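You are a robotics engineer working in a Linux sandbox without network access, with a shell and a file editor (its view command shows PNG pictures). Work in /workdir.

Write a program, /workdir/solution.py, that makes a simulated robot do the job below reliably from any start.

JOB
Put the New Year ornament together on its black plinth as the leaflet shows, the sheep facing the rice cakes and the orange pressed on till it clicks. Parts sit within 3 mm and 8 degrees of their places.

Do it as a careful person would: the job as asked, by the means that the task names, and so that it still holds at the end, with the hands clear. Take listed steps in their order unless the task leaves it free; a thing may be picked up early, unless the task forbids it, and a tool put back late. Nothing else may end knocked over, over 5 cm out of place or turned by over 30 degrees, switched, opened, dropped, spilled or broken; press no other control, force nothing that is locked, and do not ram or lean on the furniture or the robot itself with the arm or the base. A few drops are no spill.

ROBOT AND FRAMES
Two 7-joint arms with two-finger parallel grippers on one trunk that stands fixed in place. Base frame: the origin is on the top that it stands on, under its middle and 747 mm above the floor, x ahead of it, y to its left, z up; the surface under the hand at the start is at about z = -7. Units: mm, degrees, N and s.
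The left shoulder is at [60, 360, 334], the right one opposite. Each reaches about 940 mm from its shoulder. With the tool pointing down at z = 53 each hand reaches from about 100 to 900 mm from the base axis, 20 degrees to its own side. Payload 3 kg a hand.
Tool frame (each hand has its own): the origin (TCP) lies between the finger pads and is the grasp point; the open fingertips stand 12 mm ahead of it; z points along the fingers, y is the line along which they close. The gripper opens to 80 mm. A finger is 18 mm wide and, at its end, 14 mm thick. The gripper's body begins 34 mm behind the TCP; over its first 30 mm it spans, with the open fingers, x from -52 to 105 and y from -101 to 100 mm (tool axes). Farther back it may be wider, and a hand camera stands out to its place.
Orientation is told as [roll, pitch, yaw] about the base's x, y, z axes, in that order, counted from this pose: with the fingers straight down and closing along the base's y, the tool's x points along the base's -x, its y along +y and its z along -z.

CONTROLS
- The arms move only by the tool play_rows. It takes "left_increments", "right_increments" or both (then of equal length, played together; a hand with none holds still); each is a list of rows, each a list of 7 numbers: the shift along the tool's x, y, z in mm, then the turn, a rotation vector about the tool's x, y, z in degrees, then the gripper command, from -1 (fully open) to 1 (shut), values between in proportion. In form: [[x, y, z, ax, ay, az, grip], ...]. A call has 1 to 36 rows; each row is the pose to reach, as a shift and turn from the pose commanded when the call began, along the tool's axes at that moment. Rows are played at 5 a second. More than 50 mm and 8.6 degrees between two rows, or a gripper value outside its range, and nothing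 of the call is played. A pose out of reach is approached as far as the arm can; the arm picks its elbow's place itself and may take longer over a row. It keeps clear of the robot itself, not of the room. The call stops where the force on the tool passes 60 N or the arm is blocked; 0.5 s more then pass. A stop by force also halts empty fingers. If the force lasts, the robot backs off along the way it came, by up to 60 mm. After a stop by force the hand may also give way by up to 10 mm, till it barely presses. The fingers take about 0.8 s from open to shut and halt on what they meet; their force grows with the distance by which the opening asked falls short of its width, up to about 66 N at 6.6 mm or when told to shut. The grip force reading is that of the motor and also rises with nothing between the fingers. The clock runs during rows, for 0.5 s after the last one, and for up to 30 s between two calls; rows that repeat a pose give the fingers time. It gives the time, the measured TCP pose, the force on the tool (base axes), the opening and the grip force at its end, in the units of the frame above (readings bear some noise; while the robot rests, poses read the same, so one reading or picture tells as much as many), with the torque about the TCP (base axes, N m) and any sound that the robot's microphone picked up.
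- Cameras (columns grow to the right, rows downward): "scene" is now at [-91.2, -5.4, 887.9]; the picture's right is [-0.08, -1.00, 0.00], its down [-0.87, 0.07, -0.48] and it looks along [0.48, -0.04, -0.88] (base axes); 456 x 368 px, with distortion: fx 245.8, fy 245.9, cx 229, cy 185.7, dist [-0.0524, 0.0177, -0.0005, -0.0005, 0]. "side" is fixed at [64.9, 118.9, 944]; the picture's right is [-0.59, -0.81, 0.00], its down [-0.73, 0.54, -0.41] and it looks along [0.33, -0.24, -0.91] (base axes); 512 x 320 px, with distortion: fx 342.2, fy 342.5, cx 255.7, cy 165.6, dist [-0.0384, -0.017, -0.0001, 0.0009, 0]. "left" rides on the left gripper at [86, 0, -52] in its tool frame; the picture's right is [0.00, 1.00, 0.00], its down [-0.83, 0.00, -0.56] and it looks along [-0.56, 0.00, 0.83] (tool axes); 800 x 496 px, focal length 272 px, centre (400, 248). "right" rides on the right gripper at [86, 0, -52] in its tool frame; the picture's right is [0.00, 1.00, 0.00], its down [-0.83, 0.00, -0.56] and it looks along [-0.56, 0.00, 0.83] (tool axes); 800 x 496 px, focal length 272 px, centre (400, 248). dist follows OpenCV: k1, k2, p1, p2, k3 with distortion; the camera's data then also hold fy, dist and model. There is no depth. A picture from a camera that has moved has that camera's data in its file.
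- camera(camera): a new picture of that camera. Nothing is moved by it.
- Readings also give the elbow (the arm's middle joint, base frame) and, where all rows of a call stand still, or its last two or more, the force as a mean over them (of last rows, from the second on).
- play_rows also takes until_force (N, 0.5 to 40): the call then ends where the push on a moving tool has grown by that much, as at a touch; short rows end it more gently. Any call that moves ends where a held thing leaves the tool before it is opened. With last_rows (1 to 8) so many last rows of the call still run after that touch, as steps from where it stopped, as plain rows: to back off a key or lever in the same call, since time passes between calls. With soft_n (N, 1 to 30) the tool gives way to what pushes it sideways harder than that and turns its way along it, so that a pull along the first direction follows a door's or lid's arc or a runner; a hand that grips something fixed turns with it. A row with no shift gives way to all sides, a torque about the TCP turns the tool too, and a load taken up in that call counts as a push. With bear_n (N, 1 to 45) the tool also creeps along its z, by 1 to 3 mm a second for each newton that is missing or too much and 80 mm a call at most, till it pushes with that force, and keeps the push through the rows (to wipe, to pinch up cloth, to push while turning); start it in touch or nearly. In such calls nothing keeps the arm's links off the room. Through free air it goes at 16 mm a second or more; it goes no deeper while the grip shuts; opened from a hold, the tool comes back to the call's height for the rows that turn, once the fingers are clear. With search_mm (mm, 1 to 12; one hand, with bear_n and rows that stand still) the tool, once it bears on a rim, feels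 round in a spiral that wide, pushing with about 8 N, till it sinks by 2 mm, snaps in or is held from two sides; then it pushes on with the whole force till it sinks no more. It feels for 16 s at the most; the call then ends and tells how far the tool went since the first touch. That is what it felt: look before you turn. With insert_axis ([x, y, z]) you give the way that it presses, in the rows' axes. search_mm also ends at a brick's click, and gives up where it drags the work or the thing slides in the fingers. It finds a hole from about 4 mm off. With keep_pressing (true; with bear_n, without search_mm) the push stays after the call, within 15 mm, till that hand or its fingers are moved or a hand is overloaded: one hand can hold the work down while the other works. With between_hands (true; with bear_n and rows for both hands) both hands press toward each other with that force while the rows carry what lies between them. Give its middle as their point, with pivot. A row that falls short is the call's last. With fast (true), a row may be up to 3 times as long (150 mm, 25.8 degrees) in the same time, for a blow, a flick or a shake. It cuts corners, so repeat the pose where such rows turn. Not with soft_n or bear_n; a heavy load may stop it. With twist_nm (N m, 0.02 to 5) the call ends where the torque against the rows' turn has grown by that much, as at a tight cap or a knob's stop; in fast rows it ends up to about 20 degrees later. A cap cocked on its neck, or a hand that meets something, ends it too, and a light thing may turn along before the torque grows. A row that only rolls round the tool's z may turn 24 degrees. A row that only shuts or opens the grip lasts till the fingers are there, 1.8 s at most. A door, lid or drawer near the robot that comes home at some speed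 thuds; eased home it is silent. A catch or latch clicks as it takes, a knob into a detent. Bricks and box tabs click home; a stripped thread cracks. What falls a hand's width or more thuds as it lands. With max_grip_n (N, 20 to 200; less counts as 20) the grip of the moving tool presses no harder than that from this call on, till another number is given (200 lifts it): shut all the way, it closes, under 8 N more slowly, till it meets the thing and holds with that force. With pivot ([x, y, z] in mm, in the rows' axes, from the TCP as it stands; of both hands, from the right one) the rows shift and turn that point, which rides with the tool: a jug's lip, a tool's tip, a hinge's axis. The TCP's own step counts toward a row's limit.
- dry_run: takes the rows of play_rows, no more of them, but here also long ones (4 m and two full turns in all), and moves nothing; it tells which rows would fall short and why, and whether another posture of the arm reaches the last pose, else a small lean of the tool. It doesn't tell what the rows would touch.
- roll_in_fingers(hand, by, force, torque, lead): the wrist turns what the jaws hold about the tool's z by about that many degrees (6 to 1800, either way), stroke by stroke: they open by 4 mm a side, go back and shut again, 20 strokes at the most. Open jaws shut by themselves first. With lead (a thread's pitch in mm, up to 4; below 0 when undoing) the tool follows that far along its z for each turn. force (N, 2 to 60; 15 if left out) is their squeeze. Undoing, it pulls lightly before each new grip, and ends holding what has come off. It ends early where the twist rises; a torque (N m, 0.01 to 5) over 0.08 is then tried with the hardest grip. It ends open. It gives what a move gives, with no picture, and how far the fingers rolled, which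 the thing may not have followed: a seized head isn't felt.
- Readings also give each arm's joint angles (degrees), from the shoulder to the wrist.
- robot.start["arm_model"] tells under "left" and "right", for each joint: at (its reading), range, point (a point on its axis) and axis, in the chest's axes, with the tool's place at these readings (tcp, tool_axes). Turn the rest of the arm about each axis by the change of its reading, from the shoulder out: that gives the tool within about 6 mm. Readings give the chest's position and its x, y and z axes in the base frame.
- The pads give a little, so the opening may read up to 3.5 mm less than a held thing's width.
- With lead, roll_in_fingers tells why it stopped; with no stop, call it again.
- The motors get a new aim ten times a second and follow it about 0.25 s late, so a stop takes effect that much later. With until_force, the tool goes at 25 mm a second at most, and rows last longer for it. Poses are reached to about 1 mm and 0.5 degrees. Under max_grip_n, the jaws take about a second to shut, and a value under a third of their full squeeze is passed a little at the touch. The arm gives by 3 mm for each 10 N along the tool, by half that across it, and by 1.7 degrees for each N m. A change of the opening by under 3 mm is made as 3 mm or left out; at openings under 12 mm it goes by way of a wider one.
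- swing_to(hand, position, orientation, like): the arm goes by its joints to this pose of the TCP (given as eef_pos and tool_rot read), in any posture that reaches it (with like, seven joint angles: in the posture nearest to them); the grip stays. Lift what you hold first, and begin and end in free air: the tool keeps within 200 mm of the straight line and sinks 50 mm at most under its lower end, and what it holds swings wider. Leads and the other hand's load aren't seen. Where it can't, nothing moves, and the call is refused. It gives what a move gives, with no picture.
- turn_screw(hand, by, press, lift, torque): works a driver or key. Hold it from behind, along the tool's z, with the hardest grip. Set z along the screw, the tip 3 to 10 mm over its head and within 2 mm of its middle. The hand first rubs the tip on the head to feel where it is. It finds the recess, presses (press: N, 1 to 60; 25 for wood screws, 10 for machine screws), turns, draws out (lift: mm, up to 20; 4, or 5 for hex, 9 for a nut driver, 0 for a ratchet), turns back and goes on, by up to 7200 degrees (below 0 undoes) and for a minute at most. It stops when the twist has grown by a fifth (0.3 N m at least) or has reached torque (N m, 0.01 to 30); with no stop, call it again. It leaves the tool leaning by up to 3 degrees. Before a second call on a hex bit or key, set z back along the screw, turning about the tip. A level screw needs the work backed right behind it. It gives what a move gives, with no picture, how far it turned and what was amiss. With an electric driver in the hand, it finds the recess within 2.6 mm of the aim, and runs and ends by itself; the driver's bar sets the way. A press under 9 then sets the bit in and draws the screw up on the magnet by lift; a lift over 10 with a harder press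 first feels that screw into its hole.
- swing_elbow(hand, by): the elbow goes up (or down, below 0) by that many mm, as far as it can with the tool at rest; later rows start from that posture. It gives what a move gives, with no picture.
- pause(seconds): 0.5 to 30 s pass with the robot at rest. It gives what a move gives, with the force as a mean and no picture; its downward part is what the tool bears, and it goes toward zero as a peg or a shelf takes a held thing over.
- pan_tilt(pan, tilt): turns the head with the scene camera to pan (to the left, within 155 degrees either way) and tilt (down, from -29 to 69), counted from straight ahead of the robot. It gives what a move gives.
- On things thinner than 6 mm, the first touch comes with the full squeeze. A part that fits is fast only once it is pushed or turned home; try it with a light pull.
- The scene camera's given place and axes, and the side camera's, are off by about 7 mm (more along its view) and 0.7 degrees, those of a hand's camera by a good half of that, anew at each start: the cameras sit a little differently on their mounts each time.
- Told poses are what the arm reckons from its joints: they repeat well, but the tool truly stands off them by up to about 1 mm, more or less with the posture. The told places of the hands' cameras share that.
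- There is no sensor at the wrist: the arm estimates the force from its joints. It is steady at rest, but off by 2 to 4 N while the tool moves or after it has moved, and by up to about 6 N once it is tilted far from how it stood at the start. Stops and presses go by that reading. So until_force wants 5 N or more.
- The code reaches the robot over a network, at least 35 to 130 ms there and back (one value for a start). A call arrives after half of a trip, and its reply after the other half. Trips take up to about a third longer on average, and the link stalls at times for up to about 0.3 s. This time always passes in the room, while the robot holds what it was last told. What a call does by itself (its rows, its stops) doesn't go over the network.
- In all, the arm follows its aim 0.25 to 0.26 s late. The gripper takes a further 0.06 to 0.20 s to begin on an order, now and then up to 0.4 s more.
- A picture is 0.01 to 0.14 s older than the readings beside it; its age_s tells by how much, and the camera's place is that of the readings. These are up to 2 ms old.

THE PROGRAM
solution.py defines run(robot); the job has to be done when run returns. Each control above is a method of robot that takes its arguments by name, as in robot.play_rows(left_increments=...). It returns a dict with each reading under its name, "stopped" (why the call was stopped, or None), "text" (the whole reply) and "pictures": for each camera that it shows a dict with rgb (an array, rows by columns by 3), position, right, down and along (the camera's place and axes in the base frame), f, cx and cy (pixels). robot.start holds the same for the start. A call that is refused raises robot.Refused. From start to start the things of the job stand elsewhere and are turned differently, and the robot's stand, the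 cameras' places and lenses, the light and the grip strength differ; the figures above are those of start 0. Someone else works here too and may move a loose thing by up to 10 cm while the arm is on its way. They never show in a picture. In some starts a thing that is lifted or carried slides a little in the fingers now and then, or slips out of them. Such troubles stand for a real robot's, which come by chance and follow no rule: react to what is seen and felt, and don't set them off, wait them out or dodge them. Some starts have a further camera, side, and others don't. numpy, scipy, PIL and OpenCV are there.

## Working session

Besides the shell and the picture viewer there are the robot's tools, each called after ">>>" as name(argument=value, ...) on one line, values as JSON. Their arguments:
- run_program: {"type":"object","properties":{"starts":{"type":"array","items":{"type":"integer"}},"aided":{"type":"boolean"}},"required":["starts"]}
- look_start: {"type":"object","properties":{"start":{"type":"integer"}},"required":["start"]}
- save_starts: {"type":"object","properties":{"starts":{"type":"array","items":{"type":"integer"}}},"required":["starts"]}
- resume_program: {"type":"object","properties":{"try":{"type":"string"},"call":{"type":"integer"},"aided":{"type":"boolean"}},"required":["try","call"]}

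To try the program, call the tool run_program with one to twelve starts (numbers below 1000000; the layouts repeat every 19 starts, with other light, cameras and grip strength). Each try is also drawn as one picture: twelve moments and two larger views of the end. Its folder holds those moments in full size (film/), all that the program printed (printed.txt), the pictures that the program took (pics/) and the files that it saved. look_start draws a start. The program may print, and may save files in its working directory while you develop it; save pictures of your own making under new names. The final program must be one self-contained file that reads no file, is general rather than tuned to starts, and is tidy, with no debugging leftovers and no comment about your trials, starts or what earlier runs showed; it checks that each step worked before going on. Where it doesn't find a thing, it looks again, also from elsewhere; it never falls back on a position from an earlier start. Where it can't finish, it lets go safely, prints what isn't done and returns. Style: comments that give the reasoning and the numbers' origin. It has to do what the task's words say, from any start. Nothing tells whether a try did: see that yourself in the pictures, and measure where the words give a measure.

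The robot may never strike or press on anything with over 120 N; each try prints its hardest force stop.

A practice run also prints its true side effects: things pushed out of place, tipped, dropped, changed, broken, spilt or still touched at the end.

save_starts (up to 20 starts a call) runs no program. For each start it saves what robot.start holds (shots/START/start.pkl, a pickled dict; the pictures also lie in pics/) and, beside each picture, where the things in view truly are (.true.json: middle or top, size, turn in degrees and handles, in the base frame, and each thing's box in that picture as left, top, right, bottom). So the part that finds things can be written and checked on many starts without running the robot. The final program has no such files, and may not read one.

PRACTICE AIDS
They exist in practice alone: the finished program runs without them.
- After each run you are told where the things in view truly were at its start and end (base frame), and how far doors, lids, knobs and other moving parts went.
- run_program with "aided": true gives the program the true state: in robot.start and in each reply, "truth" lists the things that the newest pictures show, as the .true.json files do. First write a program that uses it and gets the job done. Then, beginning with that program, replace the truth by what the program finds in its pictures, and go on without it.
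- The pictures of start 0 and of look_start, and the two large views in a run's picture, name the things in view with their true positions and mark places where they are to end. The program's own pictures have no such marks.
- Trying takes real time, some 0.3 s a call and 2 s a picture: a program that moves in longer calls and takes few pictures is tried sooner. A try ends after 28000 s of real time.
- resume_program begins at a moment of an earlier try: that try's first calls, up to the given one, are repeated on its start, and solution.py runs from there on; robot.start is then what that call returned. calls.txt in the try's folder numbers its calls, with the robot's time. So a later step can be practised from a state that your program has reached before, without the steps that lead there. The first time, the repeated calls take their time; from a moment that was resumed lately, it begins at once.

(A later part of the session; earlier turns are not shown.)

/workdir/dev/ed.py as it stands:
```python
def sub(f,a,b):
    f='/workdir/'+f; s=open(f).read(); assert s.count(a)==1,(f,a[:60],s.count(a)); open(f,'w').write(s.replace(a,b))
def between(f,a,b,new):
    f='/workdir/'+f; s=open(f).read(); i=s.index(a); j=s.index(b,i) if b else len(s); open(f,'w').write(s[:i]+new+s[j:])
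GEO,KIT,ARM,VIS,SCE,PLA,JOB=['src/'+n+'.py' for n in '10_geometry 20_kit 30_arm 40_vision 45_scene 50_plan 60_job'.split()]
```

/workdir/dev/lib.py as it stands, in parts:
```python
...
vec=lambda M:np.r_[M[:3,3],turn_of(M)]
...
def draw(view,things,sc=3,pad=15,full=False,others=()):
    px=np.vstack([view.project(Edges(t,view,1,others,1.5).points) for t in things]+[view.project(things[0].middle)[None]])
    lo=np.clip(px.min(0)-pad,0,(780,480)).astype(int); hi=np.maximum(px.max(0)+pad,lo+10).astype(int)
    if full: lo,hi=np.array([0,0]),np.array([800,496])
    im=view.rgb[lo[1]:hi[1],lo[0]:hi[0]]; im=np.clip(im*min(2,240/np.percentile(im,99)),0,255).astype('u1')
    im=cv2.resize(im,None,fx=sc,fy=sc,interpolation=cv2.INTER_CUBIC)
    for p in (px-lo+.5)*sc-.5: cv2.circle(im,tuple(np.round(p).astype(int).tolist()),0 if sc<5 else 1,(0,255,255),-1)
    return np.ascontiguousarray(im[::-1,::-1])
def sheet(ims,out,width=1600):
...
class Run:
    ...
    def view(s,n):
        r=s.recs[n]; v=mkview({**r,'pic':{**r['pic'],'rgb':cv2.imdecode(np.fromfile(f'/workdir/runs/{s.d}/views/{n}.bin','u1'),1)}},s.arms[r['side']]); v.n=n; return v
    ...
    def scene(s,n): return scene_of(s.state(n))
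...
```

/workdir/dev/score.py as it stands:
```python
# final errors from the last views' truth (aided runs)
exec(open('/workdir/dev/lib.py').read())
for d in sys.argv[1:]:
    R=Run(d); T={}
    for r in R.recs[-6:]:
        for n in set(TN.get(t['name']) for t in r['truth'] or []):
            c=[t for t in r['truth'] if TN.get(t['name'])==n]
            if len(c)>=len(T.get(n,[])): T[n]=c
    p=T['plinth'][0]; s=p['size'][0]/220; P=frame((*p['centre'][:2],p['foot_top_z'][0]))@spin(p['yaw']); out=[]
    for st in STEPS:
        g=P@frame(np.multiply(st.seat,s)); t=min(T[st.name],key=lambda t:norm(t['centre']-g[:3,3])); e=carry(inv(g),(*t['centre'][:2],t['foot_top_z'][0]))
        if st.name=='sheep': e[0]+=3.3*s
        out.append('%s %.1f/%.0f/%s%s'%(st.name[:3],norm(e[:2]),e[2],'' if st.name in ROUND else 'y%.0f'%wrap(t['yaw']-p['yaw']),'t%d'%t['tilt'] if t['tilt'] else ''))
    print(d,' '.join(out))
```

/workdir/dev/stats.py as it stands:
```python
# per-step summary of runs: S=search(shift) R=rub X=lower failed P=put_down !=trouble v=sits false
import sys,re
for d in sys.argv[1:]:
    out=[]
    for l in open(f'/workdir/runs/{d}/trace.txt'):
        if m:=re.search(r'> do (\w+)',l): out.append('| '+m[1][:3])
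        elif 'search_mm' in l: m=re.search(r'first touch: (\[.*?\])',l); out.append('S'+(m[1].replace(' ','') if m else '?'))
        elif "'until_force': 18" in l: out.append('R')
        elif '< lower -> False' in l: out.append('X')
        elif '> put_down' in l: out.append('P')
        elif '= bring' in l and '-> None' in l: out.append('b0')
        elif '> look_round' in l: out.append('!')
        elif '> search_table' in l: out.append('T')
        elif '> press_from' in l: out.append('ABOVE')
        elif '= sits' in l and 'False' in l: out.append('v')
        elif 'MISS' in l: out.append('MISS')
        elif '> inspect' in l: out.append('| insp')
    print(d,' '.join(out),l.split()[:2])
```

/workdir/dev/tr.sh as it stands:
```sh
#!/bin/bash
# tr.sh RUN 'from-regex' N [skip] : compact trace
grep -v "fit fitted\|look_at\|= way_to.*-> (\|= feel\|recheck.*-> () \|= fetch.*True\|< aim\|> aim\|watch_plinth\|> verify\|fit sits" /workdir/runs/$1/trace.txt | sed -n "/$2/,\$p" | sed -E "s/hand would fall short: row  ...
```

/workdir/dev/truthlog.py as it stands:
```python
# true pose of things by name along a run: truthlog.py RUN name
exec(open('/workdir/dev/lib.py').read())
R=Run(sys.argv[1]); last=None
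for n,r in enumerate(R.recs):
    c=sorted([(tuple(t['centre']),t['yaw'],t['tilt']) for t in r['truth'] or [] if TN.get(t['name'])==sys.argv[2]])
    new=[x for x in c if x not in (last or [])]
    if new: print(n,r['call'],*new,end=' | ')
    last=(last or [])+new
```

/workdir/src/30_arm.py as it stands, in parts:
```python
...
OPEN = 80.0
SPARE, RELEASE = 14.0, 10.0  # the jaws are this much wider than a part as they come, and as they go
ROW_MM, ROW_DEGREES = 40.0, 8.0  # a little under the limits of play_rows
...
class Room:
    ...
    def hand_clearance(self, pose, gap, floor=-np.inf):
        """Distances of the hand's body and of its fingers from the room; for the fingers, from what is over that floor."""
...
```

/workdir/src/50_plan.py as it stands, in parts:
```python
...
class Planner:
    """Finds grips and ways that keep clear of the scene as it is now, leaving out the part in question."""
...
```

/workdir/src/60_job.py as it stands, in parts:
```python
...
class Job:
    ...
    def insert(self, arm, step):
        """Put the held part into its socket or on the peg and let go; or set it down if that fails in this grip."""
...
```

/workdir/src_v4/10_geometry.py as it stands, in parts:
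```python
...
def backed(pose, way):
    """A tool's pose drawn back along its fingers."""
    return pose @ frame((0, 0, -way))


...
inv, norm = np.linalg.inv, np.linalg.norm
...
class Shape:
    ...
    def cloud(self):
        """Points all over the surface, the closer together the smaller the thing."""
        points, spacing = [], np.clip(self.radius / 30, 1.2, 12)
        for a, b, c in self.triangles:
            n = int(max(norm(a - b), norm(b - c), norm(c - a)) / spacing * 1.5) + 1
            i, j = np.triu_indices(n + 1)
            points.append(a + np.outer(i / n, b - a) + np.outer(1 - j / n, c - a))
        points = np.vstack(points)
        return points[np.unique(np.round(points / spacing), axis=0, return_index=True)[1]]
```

```bash
cd /workdir && export OMP_NUM_THREADS=1 OPENBLAS_NUM_THREADS=1; python3 dev/score.py $(cd runs; ls -d 019*); python3 dev/stats.py $(cd runs; ls -d 019*) | cut -c1-220 | head -30; sed -i 's/\\|fit sits"/\\|fit sits\\|= misfit"/' dev/tr.sh; W=170 dev/tr.sh 019_start25 'do small cake' 50; python3 dev/truthlog.py 019_start25 'small cake'| sed 's/\.0//g'
```

```text
019_start16 scr 0.3/0/y0 bam 0.4/0/y1 bam 1.2/0/y-1 lar 1.0/1/ sma 0.7/0/ ora 1.0/0/ sig 1.1/0/y0 she 1.4/0/y0
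019_start21 scr 0.3/0/y0 bam 0.9/0/y1 bam 1.2/0/y-2 lar 0.3/0/ sma 0.3/1/ ora 0.3/1/ sig 0.3/0/y0 she 0.9/0/y-1
019_start24 scr 0.3/-1/y0 bam 0.5/-1/y1 bam 1.0/-1/y-3 lar 0.6/0/ sma 1.2/-0/ ora 0.6/0/ sig 0.8/-1/y0 she 1.2/-1/y0
019_start25 scr 1.2/-1/y0 bam 1.0/-1/y3 bam 1.0/-1/y0 lar 0.2/0/ sma 1.4/-1/ ora 0.9/1/ sig 0.9/-1/y0 she 1.0/-1/y0
019_start27 scr 0.5/0/y0 bam 1.2/0/y0 bam 1.2/0/y1 lar 0.5/0/ sma 0.5/0/ ora 0.5/1/ sig 0.4/0/y0 she 0.1/0/y0
019_start28 scr 0.3/0/y0 bam 0.5/0/y-1 bam 0.9/0/y-1 lar 0.6/-0/ sma 0.8/0/ ora 0.6/1/ sig 0.9/0/y0 she 0.8/0/y0
019_start29 scr 0.4/0/y0 bam 1.5/0/y1 bam 1.0/0/y-1 lar 0.4/0/ sma 0.4/0/ ora 0.4/1/ sig 0.5/0/y0 she 0.3/0/y0
019_start16 | scr | bam | bam | lar | sma ! | ora | sig | she | insp ['370', '112']
019_start21 | scr | bam | bam | lar | sma | ora ABOVE | sig | she | insp ['362', '99']
019_start24 | scr | bam | bam | lar | sma | ora | sig | she | insp | insp ['389', '108']
019_start25 | scr | bam | bam | lar | sma MISS ! ! ! MISS | ora | sig | she ! | insp ['477', '103']
019_start27 | scr | bam | bam | lar | sma | ora S[-1.5,2.4,-7.8] R ABOVE | sig | she P b0 P ! b0 P ! | insp ['508', '273']
019_start28 | scr | bam MISS MISS | bam | lar | sma | ora | sig | she | insp | insp ['375', '94']
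019_start29 | scr | bam | bam | lar | sma MISS | ora ! | sig | she ! | insp ['395', '115']
 208 69 > do small cake
 216 69 > take small cake[ 359.8 -244.8 1.4 0.1 -0.2 -6.4] Pick(left [ 64 -30 0 137 0 73 57.] grip[ 0 0 13.5 0 0 0 0 ] w41.6)
 220 70 settle small cake (view51) 0.70 [ 0.82 1.34 -0.16 -0.06 0.03 -2.71]
 222 70 settle small cake (view51, view52) 0.70 [ 0.9 1.38 -0.37 -0.12 0.01 -0.21]
 224 70 play l 9 [ 0.2 0.7 24.7 0.1 0.1 0.3 -0.4] uf8.0 | pos [361.4, -243.4, 17.6] F [-0.4, 2.4, 7.0] gap 55.9 1.2 | 
 225 70 play l 2 [0 0 0 0 0 0 -0.4] {} | pos [361.4, -243.4, 17.5] F [-0.3, 2.3, 7.2] gap 55.9 0.2 | 
 226 70 MISS left [0.9 0.6 3.4 0.4 0.1 0.1] [62.4 40.3 1.2 97.9 -0.9 41.7 57.6]
 227 70 ! take the fingers did not get round the small cake
 227 70 ! fetch the fingers did not get round the small cake
 227 70 > look_round
 235 70 dry left (row 11: the arm is stretched; short by 10.0 mm and 1.0 degrees; no clear posture reaches the last pose from here; it does with the tool turned by [-25.0
 237 70 dry left (row 16: the arm is stretched; short by 14.0 mm and 1.0 degrees; no clear posture reaches the last pose from here; it does with the tool turned by [-25.0
 239 70 dry left (row 10: the arm is stretched; short by 9.0 mm and 1.0 degrees; no clear posture reaches the last pose from here; it does with the tool turned by [-25.0,
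 239 70 = way_to left [ 404.2 -302.7 225 0 0 34 0 ] -> None 
 240 70 dry left (row 9: the arm is stretched; short by 27.0 mm and 4.0 degrees; no clear posture reaches the last pose from here; it does with the tool turned by [-25.0,
 242 70 dry left (row 9: the arm is stretched; short by 27.0 mm and 4.0 degrees; no clear posture reaches the last pose from here; it does with the tool turned by [-25.0,
 242 70 = way_to left [ 404.2 -302.7 325.1 0 0 34 0 ] -> None 
 245 71 = find small cake map -> (0.81, small cake[ 360.7 -243.5 0.8 -0.1 0 -175.8]) 
 252 71 > take small cake[ 360.7 -243.5 0.8 -0.1 0 -175.8] Pick(right [ 21 -30 0 137 0 73 -163.] grip[ 0 0 13.5 0 0 0 0 ] w41.6)
 256 72 settle small cake (view56) 0.79 [0.74 0.98 0.32 0.03 0.01 0.76]
 258 72 settle small cake (view56, view57) 0.74 [ 0.73 0.92 0.24 0.05 -0.06 -0.63]
 260 72 play r 9 [ 0.4 -0.5 24.7 0.1 -0.2 0.3 -0.4] uf8.0 | pos [359.9, -244.3, 18.3] F [1.8, -0.9, 1.3] gap 55.1 0.0 | TOUCH 
 261 72 play r 2 [0 0 0 0 0 0 -0.4] {} | pos [359.9, -244.3, 18.3] F [2.0, -0.3, 1.1] gap 55.3 0.0 | 
 262 72 ! take the fingers did not get round the small cake
 262 72 ! fetch the fingers did not get round the small cake
 262 72 > look_round
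 273 73 = find small cake map -> (0.83, small cake[ 359.7 -244.4 2.3 -0.1 -0.1 -1.4]) 
 280 74 > take small cake[ 359.7 -244.4 2.3 -0.1 -0.1 -1.4] Pick(left [ 64 -30 0 137 0 73 -148.] grip[ 0 0 13.5 0 0 0 0 ] w41.6)
 284 74 settle small cake (view62) 0.80 [ 1.9 1.27 -0.96 -0.03 -0.05 -1.14]
 286 74 settle small cake (view62, view63) 0.79 [ 1.83 1.13 -1.32 -0.03 -0.02 2.59]
 288 74 play l 9 [-0.6 -0.4 25.2 0.2 -0.2 -0.3 -0.4] uf8.0 | pos [361.6, -243.3, 17.7] F [-0.2, 0.0, 2.8] gap 55.8 0.2 | TOUCH 
 289 74 play l 2 [ 0 0 0 0 0 0 -0.4] {} | pos [361.6, -243.3, 17.8] F [-0.1, 0.1, 2.7] gap 55.8 0.1 | 
 290 74 ! take the fingers did not get round the small cake
 290 74 ! fetch the fingers did not get round the small cake
 290 74 > look_round
 299 74 dry left (row 11: the arm is stretched; short by 10.0 mm and 1.0 degrees; no clear posture reaches the last pose from here; it does with the tool turned by [-25.0
 301 74 dry left (row 10: the arm is stretched; short by 10.0 mm and 1.0 degrees; no clear posture reaches the last pose from here; it does with the tool turned by [-25.0
 303 74 dry left (row 10: the arm is stretched; short by 9.0 mm and 1.0 degrees; no clear posture reaches the last pose from here; it does with the tool turned by [-25.0,
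 303 74 = way_to left [ 403.2 -303.1 225 0 0 34 0 ] -> None 
 304 74 dry left (row 9: the arm is stretched; short by 27.0 mm and 3.0 degrees; no clear posture reaches the last pose from here; it does with the tool turned by [-25.0,
 306 75 dry left (row 9: the arm is stretched; short by 28.0 mm and 3.0 degrees; no clear posture reaches the last pose from here; it does with the tool turned by [-25.0,
 306 75 = way_to left [ 403.2 -303.1 325.1 0 0 34 0 ] -> None 
 309 76 = find small cake map -> (0.82, small cake[ 360.8 -243.9 1.1 0 0 0.1]) 
 313 76 > take small cake[ 360.8 -243.9 1.1 0 0 0.1] Pick(left [ 64 -30 0 137 0 73 -101.] grip[ 0 0 13.5 0 0 0 0 ] w41.6)
 317 76 settle small cake (view67) 0.72 [ 0.36 0.69 -0.2 -0.04 -0.04 -1.15]
 319 76 settle small cake (view67, view68) 0.71 [ 0.57 0.69 0.2 -0.07 -0.03 -1.21]
 321 76 play l 9 [-0.5 -0.1 25.7 -0.1 -0.3 -0.2 -0.4] uf8.0 | pos [361.7, -243.4, 17.7] F [1.3, 1.6, 8.2] gap 55.8 0.3 | 
 322 76 play l 2 [ 0 0 0 0 0 0 1.] {} | pos [361.7, -243.8, 17.6] F [0.7, 2.0, 8.6] gap 39.8 51.2 | 
 323 76 MISS left [-0.7 -0.9 3 -0.3 -0.1 0 ] [ 62 44.8 1.6 96.7 -1.1 38.3 -102.1]
 325 77 = watch_held left view69 -> 0.44 [ 0.15 -0.1 16.1 -0.05 -0.07 0.71 0 ]
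0 11 ((360, -244, 11), -86, 0) | 69 325 ((361, -245, 41), -87, 0) | 70 329 ((263, -63, 179), -102, 1) | 71 331 ((262, -62, 129), -102, 1) | 72 333 ((263, -61, 109), -102, 1) | 73 340 ((263, -61, 76), -102, 0) | 81 374 ((263, -62, 76), -102, 0) | 
```

```bash
cd /workdir && export OMP_NUM_THREADS=1 OPENBLAS_NUM_THREADS=1; grep -H "recheck.*-> (." runs/019*/trace.txt | grep -v "> ()" | cut -c1-200; cat > /tmp/q.py <<'EOF'
exec(open('/workdir/dev/lib.py').read())
R=Run('019_start25'); ims=[]
for n in 52,57,68:
    sc=R.scene(n); print(sc.table,sc.scale,[(t.name,vec(t.pose)) for t in sc.trays]); v=R.view(n)
    print([ (t['name'],t['centre'],t['foot_top_z']) for t in R.recs[n]['truth'] if 'board' in t['name'] or 'small' in t['name']])
    ims.append(draw(v,sc.trays,1,full=True))
sheet(ims,'v/a.png')
EOF
python3 /tmp/q.py
```

```text
-4.213583701597873 0.9445320703710182 [('sign tray', array([329.55, 205.34,  -3.1 ,  -0.04,  -0.56, -80.55])), ('screen tray', array([ 410.1 , -284.08,   -3.92,   -0.09,   -0.16,  -86.08]))]
[('small rice cake', [360.0, -244.0, 11.0], [2.0, 20.0]), ('gold screen board', [410.0, -283.0, 8.0], [-3.0, 19.0])]
-4.213583701597873 0.9445320703710182 [('sign tray', array([329.55, 205.34,  -3.1 ,  -0.04,  -0.56, -80.55])), ('screen tray', array([ 410.1 , -284.08,   -3.92,   -0.09,   -0.16,  -86.08]))]
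[('small rice cake', [360.0, -244.0, 11.0], [2.0, 20.0]), ('gold screen board', [410.0, -283.0, 8.0], [-3.0, 19.0])]
-4.213583701597873 0.9445320703710182 [('sign tray', array([329.55, 205.34,  -3.1 ,  -0.04,  -0.56, -80.55])), ('screen tray', array([ 410.1 , -284.08,   -3.92,   -0.09,   -0.16,  -86.08]))]
[('small rice cake', [360.0, -244.0, 11.0], [2.0, 20.0]), ('gold screen board', [410.0, -283.0, 8.0], [-3.0, 19.0]), ('rice cake board', [330.0, 205.0, 8.0], [-3.0, 19.0])]
```

View /workdir/v/a.png

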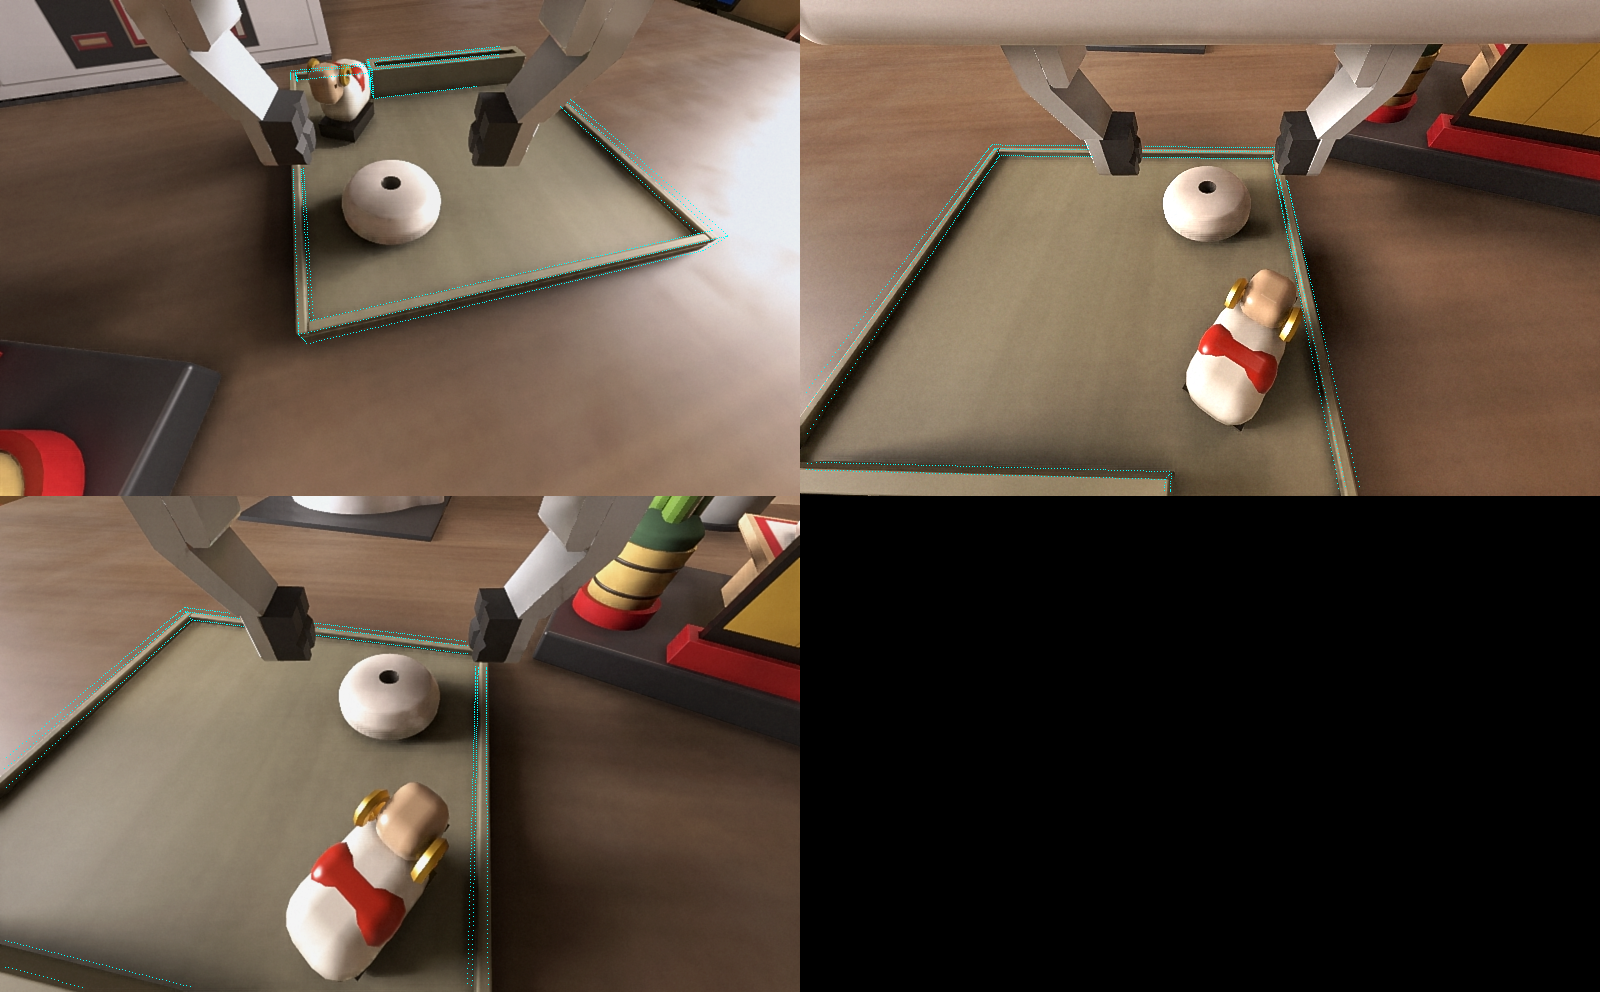

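```bash
cd /workdir && export OMP_NUM_THREADS=1 OPENBLAS_NUM_THREADS=1; cat > /tmp/q.py <<'EOF'
exec(open('/workdir/dev/lib.py').read())
R=Run('019_start25')
for n in 50,55,61,66:
    sc=R.scene(n); part=[t for t in sc.loose if t.name=='small cake'][0]; P=Planner(sc,part); tool=backed(R.recs[n+1]['pose'],-70)
    print(P.room.hand_clearance(tool,55.6,part.bottom),len(P.room.points))
EOF
python3 /tmp/q.py; cat > /tmp/e1.py <<'EOF'
import sys; sys.path.insert(0,'/workdir/dev')
from ed import *
between(GEO,'''        """Points all over the surface''',None,'''        """Points all over the surface, the closer together the smaller the thing. On a large thing they would miss
        thin rims, so there are more along its edges."""
        def thinned(points, cell):
            points = np.vstack(points)
            return points[np.unique(np.round(points / cell), axis=0, return_index=True)[1]]

        faces, spacing = [], np.clip(self.radius / 30, 1.2, 12)
        for a, b, c in self.triangles:
            n = int(max(norm(a - b), norm(b - c), norm(c - a)) / spacing * 1.5) + 1
            i, j = np.triu_indices(n + 1)
            faces.append(a + np.outer(i / n, b - a) + np.outer(1 - j / n, c - a))
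        if spacing < 3:
            return thinned(faces, spacing)
        edges = [np.linspace(a, b, int(norm(a - b) / spacing) + 2) for a, b in self.edges[:, :6].reshape(-1, 2, 3)]
        return np.vstack([thinned(faces, spacing), thinned(edges, spacing / 2)])
''')
sub(ARM,"SPARE, RELEASE = 14.0, 10.0","SPARE, RELEASE = 12.0, 10.0")
EOF
python3 /tmp/e1.py; python3 /tmp/q.py;  W=170 dev/tr.sh 019_start25 'do sheep' 12;  python3 dev/truthlog.py 019_start25 'sheep'| sed 's/\.0//g'; echo; W=170 dev/tr.sh 019_start29 'do sheep' 12;  python3 dev/truthlog.py 019_start29 'sheep'| sed 's/\.0//g'; echo; W=170 dev/tr.sh 019_start29 'do orange' 14; grep -h "find sheep" runs/019_start2[59]/trace.txt
```

```text
(np.float32(18.655502), np.float32(14.617279)) 66861
(np.float32(16.051682), np.float32(23.25055)) 66861
(np.float32(15.746044), np.float32(11.34729)) 66861
(np.float32(17.729574), np.float32(inf)) 66861
(np.float32(18.655502), np.float32(-3.3489504)) 73257
(np.float32(16.051682), np.float32(-3.8030396)) 73257
(np.float32(15.746044), np.float32(1.2610121)) 73257
(np.float32(17.729574), np.float32(-3.544507)) 73257
 407 87 > do sheep
 412 89 > take sheep[ 433 -229.3 1 0.1 0 -27.6] Pick(left [ 56 -30 0 137 0 73 28.] grip[ 3.7 0 28.5 0 0 15 0 ] w20.6)
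 416 89 settle sheep (view91) 0.21 [ 4.11 -3.14 0.02 0.01 0.01 2.08]
 416 89 ! take the sheep is not where it was
 416 89 ! fetch the sheep is not where it was
 416 89 > look_round
 432 90 = find sheep map -> (0.51, sheep[ 432.8 -236.6 1.5 0.1 0.2 -27.6]) 
 439 92 > take sheep[ 432.8 -236.6 1.5 0.1 0.2 -27.6] Pick(left [ 56 -30 0 137 0 73 -151.] grip[ 3.7 0 28.5 180 0 15 0 ] w20.6)
 443 92 settle sheep (view96) 0.54 [ 0.21 -0.11 -0.04 -0.01 -0.01 -0.7 ]
 445 92 settle sheep (view96, view97) 0.55 [ 0.31 -0.11 0.24 0 -0.03 -0.55]
 447 93 play l 9 [ 0.2 0.1 24.8 -0.2 0.1 0 0.1] uf8.0 | pos [436.5, -238.4, 31.0] F [-0.5, 1.3, 1.0] gap 34.7 0.0 | 
 448 93 play l 2 [ 0 0 0 0 0 0 1.] {} | pos [436.6, -238.5, 31.1] F [-0.3, 1.1, 1.3] gap 19.7 51.2 | 
0 11 ((429, -228, 21), -28, 0) | 69 325 ((431, -235, 21), -27, 0) | 98 450 ((430, -236, 50), -28, 0) | 99 454 ((215, -122, 154), -106, 14) | 100 456 ((215, -121, 65), -107, 15) | 101 458 ((215, -119, 48), -106, 14) | 102 465 ((218, -122, 34), -106, 0) | 
 325 102 > do sheep
 333 104 > take sheep[ 369.4 -343.7 -3.9 -0.1 0.1 67.3] Pick(left [ 66 -30 0 137 0 73 -47.] grip[ 2 0 27.9 180 0 0 0 ] w21.8)
 337 104 settle sheep (view80) 0.26 [-3 -4.6 0 0.03 -0.01 -2.68]
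 337 104 ! take the sheep is not where it was
 337 104 ! fetch the sheep is not where it was
 337 104 > look_round
 353 105 = find sheep map -> (0.55, sheep[ 371.7 -350.3 -3 -0.3 0.1 68.3]) 
 360 107 > take sheep[ 371.7 -350.3 -3 -0.3 0.1 68.3] Pick(left [ 66 -30 0 137 0 73 -46.] grip[ 2 0 27.9 180 0 0 0 ] w21.8)
 364 107 settle sheep (view85) 0.48 [ 1.56 -0.95 -0.17 0 -0.01 0.86]
 366 108 settle sheep (view85, view86) 0.43 [ 1.6 -0.93 -0.32 -0.01 -0.03 0.74]
 368 108 play l 9 [-0.1 0.3 25.1 0 0.1 -0.2 0.1] uf8.0 | pos [373.5, -346.8, 24.6] F [-0.6, 0.1, 1.7] gap 36.0 0.1 | 
 369 108 play l 2 [ 0 0 0 0 0 0 1.] {} | pos [373.4, -346.8, 24.7] F [-0.6, -0.2, 1.7] gap 21.4 62.8 | 
0 11 ((369, -347, 17), 68, 0) | 52 218 ((372, -354, 17), 69, 0) | 87 371 ((371, -354, 47), 69, 0) | 88 376 ((197, -175, 335), -77, 13) | 89 378 ((196, -173, 65), -77, 13) | 90 380 ((198, -174, 46), -77, 13) | 91 387 ((203, -174, 31), -77, 0) | 
 233 76 > do orange
 237 86 > take orange[ 185.7 197.5 -3.6 -0.5 0.3 -171.2] Pick(left [ 52 -30 0 137 0 73 1.] grip[ 2.5 0 16.3 0 0 30 0 ] w29.9)
 241 86 settle orange (view58) 0.62 [-0.38 -0.25 -0.18 0.01 0.01 -1.8 ]
 243 87 settle orange (view58, view59) 0.60 [-0.38 -0.21 -0.26 0.07 0.05 -0.5 ]
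 245 87 play l 9 [-0.7 0.2 24.9 0 -0.1 -0.3 -0.1] uf8.0 | pos [189.5, 193.0, 16.1] F [-3.6, 0.0, 3.9] gap 44.2 0.0 | TOUCH 
 246 87 play l 2 [0 0 0 0 0 0 -0.1] {} | pos [189.4, 193.1, 16.2] F [-3.7, -0.1, 3.7] gap 44.2 0.1 | 
 247 87 ! take the fingers did not get round the orange
 247 87 ! fetch the fingers did not get round the orange
 247 87 > look_round
 263 89 = find orange map -> (0.66, orange[185.7 196.9 -4.3 0 -0.1 -0.4]) 
 267 98 > take orange[185.7 196.9 -4.3 0 -0.1 -0.4] Pick(right [ 98 -30 -30 137 0 73 109.] grip[ 2.8 0 22.6 0 0 15 0 ] w29.8)
 271 98 settle orange (view64) 0.61 [ 1.01 0.32 -0.06 -0.05 -0.01 -2.03]
 273 98 settle orange (view64, view65) 0.57 [ 0.87 0.39 -0.2 -0.04 -0.02 -1.24]
 275 98 play r 9 [ 0.3 0.3 24 0.2 0.6 0 -0.1] uf8.0 | pos [187.7, 195.4, 18.0] F [1.7, 0.4, 0.7] gap 43.6 0.1 | 
  81   47    = find sheep map -> (0.48, sheep[ 432.  -230.6    1.1    0.    -0.1  -27.7]) 
 432   90      = find sheep map -> (0.51, sheep[ 432.8 -236.6    1.5    0.1    0.2  -27.6]) 
  78   47    = find sheep map -> (0.49, sheep[ 369.4 -343.7   -3.9   -0.1    0.1   67.3]) 
 353  105      = find sheep map -> (0.55, sheep[ 371.7 -350.3   -3.    -0.3    0.1   68.3]) 
```

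```bash
cd /workdir && export OMP_NUM_THREADS=1 OPENBLAS_NUM_THREADS=1; cat > /tmp/q.py <<'EOF'
exec(open('/workdir/dev/lib.py').read())
R=Run('019_start29')
for n in 57,:
    sc=R.scene(n); part=[t for t in sc.loose if t.name=='orange'][0]; P=Planner(sc,part); tool=backed(R.recs[n+1]['pose'],-70)
    print(P.room.hand_clearance(tool,44,part.bottom),len(P.room.points))
EOF
python3 /tmp/q.py; python3 dev/truthlog.py 019_start25 'screen tray'| sed 's/\.0//g'; echo;  W=170 dev/tr.sh 019_start16 'do small cake' 8; grep -h -B3 "MISS" runs/019_start28/trace.txt | cut -c1-190 | sed -E 's/ +/ /g'; W=170 dev/tr.sh 019_start27 'do orange' 130 | grep -v settle
```

```text
(np.float32(18.706306), np.float32(-2.376358)) 76606
1 14 ((410, -283, 8), -86, 0) | 69 325 ((412, -290, 8), -86, 0) | 
 228 93 > do small cake
 232 94 > look_round
 247 96 > take small cake[210.9 -62.6 -4 0.2 -0.4 -3.6] Pick(left [ 70 -30 0 137 0 73 -8.] grip[ 0 0 17.4 0 0 0 0 ] w41.0)
 251 96 settle small cake (view58) 0.68 [ 0.01 -0.48 0.09 -0.03 0.01 -0.5 ]
 253 96 settle small cake (view58, view59) 0.68 [-0.19 -0.3 0.55 -0.02 0.03 0.88]
 255 96 play l 9 [ 0.3 -0.3 25 0 0 -0.3 -0.4] uf8.0 | pos [210.7, -63.1, 14.1] F [-0.7, 1.0, 1.6] gap 55.4 0.0 | 
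 256 96 play l 2 [ 0 0 0 0 0 0 1.] {} | pos [210.6, -63.2, 14.0] F [-0.8, 0.9, 1.8] gap 39.2 59.7 | 
 258 96 = watch_held left view60 -> 0.52 [ 0.38 -0.09 17.58 0.03 0.16 0.66 0 ]
 130 51 play l 9 [-0.6 -0.1 24.9 0.2 -0. -0.1 0.2] {'until_force': 8.0} | pos [238.0, -387.8, 51.6] F [-0.4, -2.1, 1.3] gap 33.0 0.2 | 
 130 51 = feel [ 238.6 -386.8 51.2 -136.8 -20.7 21.7 0. ] -> 1.24 
 131 51 play l 2 [-0. 0. -0. -0. -0. 0. 1.] {} | pos [238.7, -388.1, 54.7] F [0.3, -1.3, 4.2] gap 17.5 45.2 | 
 131 51 MISS left [-1.3 0.7 -2.8 -0.1 -0.2 -0. ] [ 68.2 56.5 6.6 77.4 36.7 38.6 -93.1]
 132 51 MISS left [ 1.6 -1. 3.1 0.2 0.1 -0.1] [ 68.1 53.3 6.5 79. 35.8 40.1 -91.6]
 261 90 > do orange
 268 90 > take orange[349.7 379.9 -0.4 0.1 0 -13.4] Pick(left [ -4 -30 0 137 0 73 -182.] grip[ -1.3 0 16.2 0 0 -15 0 ] w28.4)
 276 91 play l 9 [-0.8 -0.1 25.7 0.2 -0.2 0 -0.1] uf8.0 | pos [350.9, 379.7, 15.9] F [1.1, 0.6, 1.5] gap 42.0 0.0 | 
 277 91 play l 2 [ 0 0 0 0 0 0 1.] {} | pos [351.3, 379.4, 16.7] F [1.7, -0.5, 4.4] gap 26.5 64.3 | 
 279 91 = watch_held left view66 -> 0.40 [-4.53 0.64 17.86 0.11 0.04 -4.27 0 ]
 279 91 > insert left orange
 283 92 = watch_held left view67 -> 0.38 [-3.98 0.69 17.79 0.22 0.08 -4.36 0 ]
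 284 92 = bring left [24] -> [207.9 95.1 82.2 -54.3 0 0 0 ] 
 285 92 = watch_held left view68 -> 0.42 [-3.62 0.58 17.99 0.27 0 -4.49 0 ]
 286 93 play l 5 [-0.2 -0.5 19 -0.3 -0.1 -0.2 1 ] uf8.0 | pos [210.7, 92.8, 115.5] F [0.1, 0.3, 1.4] gap 26.5 64.3 | 
 287 93 = watch_held left view69 -> 0.34 [-3.97 0.3 17.78 0.07 0.03 -4.29 0 ]
 287 93 > lower left [208 95.6 82.1 -54.1 0 0 0 ] 9.46
 291 93 play l 7 [ 0.4 -0.1 12.5 0.1 0.3 0 1 ] uf8.0 | pos [210.3, 91.8, 109.6] F [1.7, 0.4, -0.3] gap 26.5 64.3 | TOUCH 
 292 94 = watch_held left view70 -> 0.31 [-4.21 0.48 17.54 0.15 0.02 -4.15 0 ]
 293 94 play l 2 [ 0 0 0 0 0 0 1.] {'bear_n': 10, 'search_mm': 4} | pos [208.8, 94.2, 101.9] F [0.6, 0.7, 1.1] gap 26.5 64.0 | it sank and bears again, or is held from tw
 294 94 play l 3 [ 0.5 0 5.3 0 0 0 1 ] uf18 | pos [209.0, 93.9, 101.7] F [-0.7, 0.7, 3.2] gap 26.5 64.4 | TOUCH 
 294 94 < lower -> True 
 294 94 > press left (22)
 295 94 play l 7 [ 1.3 0.1 13.7 0 0 0 1 ] uf22 | pos [208.9, 93.4, 101.6] F [0.4, 0.3, 3.9] gap 26.5 64.3 | TOUCH 
 296 94 play l 2 [0 0 0 0 0 0 0.1] {} | pos [208.9, 93.4, 101.7] F [0.5, 0.7, -0.5] gap 37.4 0.0 | 
 298 94 > press_from_above orange
 309 94 play r 2 [0 0 0 0 0 0 1.] {} | pos [208.6, 93.9, 166.7] F [1.2, -1.2, 0.2] gap 0.0 44.5 | 
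 313 94 play r 7 [ 1.3 -0.1 12 0 0 0.3 1 ] uf8.0 | pos [208.2, 93.5, 118.6] F [1.3, -0.9, 0.6] gap 0.0 44.1 | TOUCH 
 313 94 > press right (25, 40, 40)
 314 94 play r 8 [ 0 0 15 0 0 0 1.] uf25 | pos [207.9, 94.6, 118.6] F [-0.2, -1.9, 4.8] gap 0.0 43.9 | TOUCH 
 315 94 play r 11 [ 0 0 21 0 0 0 1.] uf40 | pos [208.1, 93.9, 117.5] F [-0.4, -1.0, 1.9] gap 0.0 44.1 | TOUCH ['heard: snap']
 317 95 play r 2 [ 0 0 0 0 0 0 -1.] {} | pos [207.7, 94.0, 187.1] F [1.4, -1.9, -0.4] gap 80.0 0.1 | 
 318 95 > do sign
 325 95 > take sign[ 440.8 247.4 -0.5 -0.3 -1 -106.1] Pick(left [ 10 -30 0 137 0 73 -96.] grip[ -1.3 0 55 0 0 -15 0 ] w5.7)
 333 95 play l 9 [-0.2 -0.3 25.3 -0.1 -0.2 -0.1 0.5] uf8.0 | pos [436.0, 248.2, 53.9] F [0.9, -0.4, 0.3] gap 19.3 0.1 | 
 334 95 play l 2 [ 0 0 0 0 0 0 1.] {} | pos [435.9, 248.2, 53.8] F [0.9, -0.2, 0.2] gap 5.7 63.9 | 
 336 96 = watch_held left view78 -> 0.77 [ -1.23 0.31 54.49 0.18 -0.18 -15.79 0 ]
 336 96 > insert left sign
 340 96 = watch_held left view79 -> 0.70 [ -1.36 0.39 54.34 -0.62 -0.38 -15.69 0 ]
 341 96 = bring left ((0, [268.1 144.8 12.3 20.7 0 0 0 ])) -> [268.1 144.8 12.3 20.7 0 0 0 ] 
 342 96 = watch_held left view80 -> 0.74 [ -1.15 0.27 54.67 -0.4 -0.26 -15.79 0 ]
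 343 96 play l 5 [ 4.2 0 18.8 0 -0.1 0.2 1 ] uf8.0 | pos [268.5, 145.0, 84.1] F [0.0, -0.1, 0.7] gap 5.7 64.2 | 
 344 96 = watch_held left view81 -> 0.78 [ -1.32 0.03 54.64 -0.49 -0.35 -15.76 0 ]
 344 98 > lower left [267.4 144.9 12.3 20.9 0 0 0 ] 11.36
 348 98 play l 8 [ 3.7 -0.3 13.5 -0.2 0.4 -0.2 1 ] uf8.0 | pos [268.8, 145.1, 67.5] F [0.2, 0.2, 4.6] gap 5.7 64.1 | 
 348 98 < lower -> True 
 349 98 play l 2 [ 0 0 0 0 0 0 0.6] {} | pos [267.7, 145.1, 66.1] F [0.9, -0.6, 0.8] gap 16.6 0.0 | 
 351 98 > do sheep
 351 104 = fetch sheep[ 186.9 -239.3 -0.5 -0.3 0.4 71.5] ((0, [129.4 92.2 12.3 20.9 0 0 0 ]), (1.80, [129.6 91.9 13.7 20.9 160.7 61.4 0 ]), (2.10, [129.6 91.9 14.2 20.9 1
 356 236 > take sheep[ 186.9 -239.3 -0.5 -0.3 0.4 71.5] Pick(left [ 75 -30 0 137 0 73 -34.] grip[ 1.9 0 21.8 180 0 0 0 ] w20.7)
 364 237 play l 9 [ 0.2 0.3 24.8 -0.1 0.2 -0.4 0.1] uf8.0 | pos [187.5, -236.4, 22.3] F [0.2, -0.6, -0.5] gap 34.6 0.0 | 
 365 237 play l 2 [ 0 0 0 0 0 0 1.] {} | pos [187.9, -236.2, 22.0] F [0.6, -0.3, -0.5] gap 20.8 63.6 | 
 367 237 = watch_held left view86 -> 0.25 [ 2.32 -0.21 22.47 179.7 -0.08 0.1 0 ]
 367 237 > put_down left [129.4 92.2 12.3 20.9 0 0 0 ] [6]
 371 238 = watch_held left view87 -> 0.38 [ 2.31 -0.27 22.15 179.7 -0.03 0.02 0 ]
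 372 238 = bring left [6] -> [316.9 -69.2 -6.7 20.9 0 0 0 ] 
 373 239 = watch_held left view88 -> 0.42 [ 2.24 -0.01 22.33 179.74 -0.08 0.19 0 ]
 374 239 play l 5 [ 0.2 0.4 19.4 -0.2 0 0.2 1 ] uf8.0 | pos [315.4, -69.9, 38.9] F [-0.2, -0.1, 1.0] gap 20.8 63.5 | 
 374 239 > lower left [316.9 -69.2 -6.7 20.9 0 0 0 ] 17.04
 378 239 play l 11 [-0.4 -0.3 20.6 -0.1 -0.1 0.2 1 ] uf8.0 | pos [314.9, -70.8, 16.1] F [-0.7, -0.4, 4.4] gap 20.8 64.3 | 
 378 239 < lower -> True 
 379 239 play l 2 [ 0 0 0 0 0 0 0.2] {} | pos [315.1, -70.9, 16.1] F [-0.3, -0.4, 0.4] gap 31.7 0.2 | 
 390 242 > take sheep[ 317.8 -70.4 -6.7 0.1 0 -158.8] Pick(right [ 24 -30 30 137 0 73 27.] grip[ 1.9 0 26.8 180 0 0 0 ] w20.7)
 398 242 play r 9 [-0.2 0.9 24.8 -0.1 0.1 -0.1 0.1] uf8.0 | pos [315.6, -70.2, 19.8] F [0.9, 0.0, 1.8] gap 34.9 0.1 | 
 399 242 play r 2 [0 0 0 0 0 0 1.] {} | pos [315.9, -70.5, 20.1] F [0.5, 0.2, 1.4] gap 19.7 64.1 | 
 401 243 = watch_held right view93 -> 0.44 [ 1.38 -0.19 26.67 -179.9 -0.05 0.31 0 ]
 401 243 > insert right sheep
 401 243 = bring right ((0, [129.4 92.2 12.3 20.9 0 0 0 ]), (1.80, [129.6 91.9 13.7 20.9 160.7 61.4 0 ]), (2.10, [129.6 91.9 14.2 20.9 157.9 60.3 0 ]), (2.40, [129.5 92 1
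 401 243 > put_down right [129.4 92.2 12.3 20.9 0 0 0 ]
 405 244 = watch_held right view94 -> 0.38 [ 1.45 0.12 26.32 -179.94 0.06 -0.05 0 ]
 406 244 = bring right [36] -> [316.9 -69.2 -6.7 20.9 0 0 0 ] 
 407 244 = watch_held right view95 -> 0.39 [ 1.53 0.26 26.15 179.93 -0.04 0 0 ]
 408 244 play r 5 [-0.3 -0.9 19.1 0.4 0.3 0.3 1 ] uf8.0 | pos [316.0, -70.4, 42.8] F [1.3, -1.3, 0.5] gap 19.7 63.9 | 
 408 244 > lower right [316.9 -69.2 -6.7 20.9 0 0 0 ] 17.04
 412 244 play r 11 [-0.4 -0.3 20.4 0.3 -0.1 -0.4 1 ] uf8.0 | pos [316.0, -69.3, 20.0] F [1.9, -1.2, 5.7] gap 19.7 64.1 | 
 412 244 < lower -> True 
 413 244 play r 2 [0 0 0 0 0 0 0.2] {} | pos [315.9, -69.2, 19.9] F [1.9, -0.7, 0.4] gap 30.9 0.1 | 
 415 244 ! insert the sheep would not go in from this grip
 415 244 > look_round
 425 249 = find sheep map -> (0.47, sheep[ 317.4 -69.3 -6.1 0.2 -0.1 -158.5]) 
 429 252 > take sheep[ 317.4 -69.3 -6.1 0.2 -0.1 -158.5] Pick(right [ 25 -30 30 137 0 73 27.] grip[ 1.9 0 26.8 180 0 0 0 ] w20.7)
 437 253 play r 9 [ 0.3 -0.2 25.5 0 -0.1 0.3 0.1] uf8.0 | pos [315.9, -69.7, 20.5] F [0.6, -0.8, 1.2] gap 34.6 0.1 | 
 438 253 play r 2 [ 0 0 0 0 0 0 1.] {} | pos [315.9, -69.7, 20.6] F [0.1, -0.7, 1.2] gap 19.7 64.4 | 
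 440 253 = watch_held right view103 -> 0.38 [ 1.2 -0.09 26.92 -179.85 -0.01 0.12 0 ]
 440 253 > insert right sheep
 440 254 = bring right ((0, [129.4 92.2 12.3 20.9 0 0 0 ]), (1.80, [129.6 91.9 13.7 20.9 160.7 61.4 0 ]), (2.10, [129.6 91.9 14.2 20.9 157.9 60.3 0 ]), (2.40, [129.5 92 1
 440 254 > put_down right [129.4 92.2 12.3 20.9 0 0 0 ]
 444 254 = watch_held right view104 -> 0.38 [ 1.26 0.04 26.73 179.99 0.04 0.16 0 ]
 445 254 = bring right [36] -> [316.9 -69.2 -6.7 20.9 0 0 0 ] 
 446 255 = watch_held right view105 -> 0.39 [ 1.38 -0.13 26.46 -179.84 0 0.2 0 ]
 447 255 play r 5 [-0.7 -0.2 19.3 -0.2 -0.4 -0.2 1 ] uf8.0 | pos [315.6, -69.9, 42.3] F [1.4, 0.1, -0.4] gap 19.7 64.5 | 
 447 255 > lower right [316.9 -69.2 -6.7 20.9 0 0 0 ] 17.04
 451 255 play r 11 [ 0.2 0.1 20.7 -0.4 0 -0.1 1 ] uf8.0 | pos [315.4, -69.2, 20.8] F [2.1, 1.1, 0.3] gap 19.7 63.5 | TOUCH 
 451 255 < lower -> True 
 452 255 play r 2 [ 0 0 0 0 0 0 0.2] {} | pos [315.4, -69.2, 20.7] F [1.9, 1.0, -0.3] gap 30.9 0.0 | 
 454 255 ! insert the sheep would not go in from this grip
 454 255 > look_round
 464 260 = find sheep map -> (0.47, sheep[ 316.9 -69.3 -6.5 0.2 0 -158.4]) 
 468 263 > take sheep[ 316.9 -69.3 -6.5 0.2 0 -158.4] Pick(right [ 25 -30 30 137 0 73 27.] grip[ 1.9 0 26.8 180 0 0 0 ] w20.7)
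 476 264 play r 9 [ 0.1 0 25.3 -0.1 0.1 -0.2 0.1] uf8.0 | pos [315.2, -70.3, 19.8] F [1.3, -0.2, -0.3] gap 34.6 0.0 | 
 477 264 play r 2 [ 0 0 0 0 0 0 1.] {} | pos [315.1, -70.1, 20.0] F [0.8, 0.8, 0.3] gap 19.7 63.9 | 
 479 264 = watch_held right view113 -> 0.41 [ 2.18 -0.31 26.19 -179.77 -0.05 -0.12 0 ]
 479 264 > insert right sheep
 483 265 = watch_held right view114 -> 0.37 [ 2.01 -0.36 26.21 179.95 -0.05 -0.53 0 ]
 484 265 = bring right ((0, [129.4 92.2 12.3 20.9 0 0 0 ]), (1.80, [129.6 91.9 13.7 20.9 160.7 61.4 0 ]), (2.10, [129.6 91.9 14.2 20.9 157.9 60.3 0 ]), (2.40, [129.5 92 1
 485 266 = watch_held right view115 -> 0.37 [ 2.08 -0.11 26.17 179.96 0.05 -0.55 0 ]
 486 266 play r 5 [-0.6 5.7 17.3 0.1 0.5 0.2 1 ] uf8.0 | pos [126.1, 98.0, 53.4] F [0.9, 0.3, 0.4] gap 19.7 63.9 | 
 487 267 = watch_held right view116 -> 0.37 [ 1.99 -0.07 26.05 179.93 0.12 -0.69 0 ]
 487 267 > lower right [129.8 92.4 15 20.9 155.1 59.3 0 ] 6.63
 491 267 play r 5 [ 0.6 2.3 9.5 -0.1 -0.1 -0.1 1 ] uf8.0 | pos [126.0, 97.5, 40.4] F [1.4, -0.1, 0.3] gap 19.7 64.5 | TOUCH 
 491 267 < lower -> True 
 492 267 play r 2 [0 0 0 0 0 0 0.2] {} | pos [125.1, 97.6, 40.1] F [1.2, -0.1, -0.5] gap 30.9 0.7 | 
 494 267 > inspect
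 508 273 < inspect -> True 
 508 273 > finish
```

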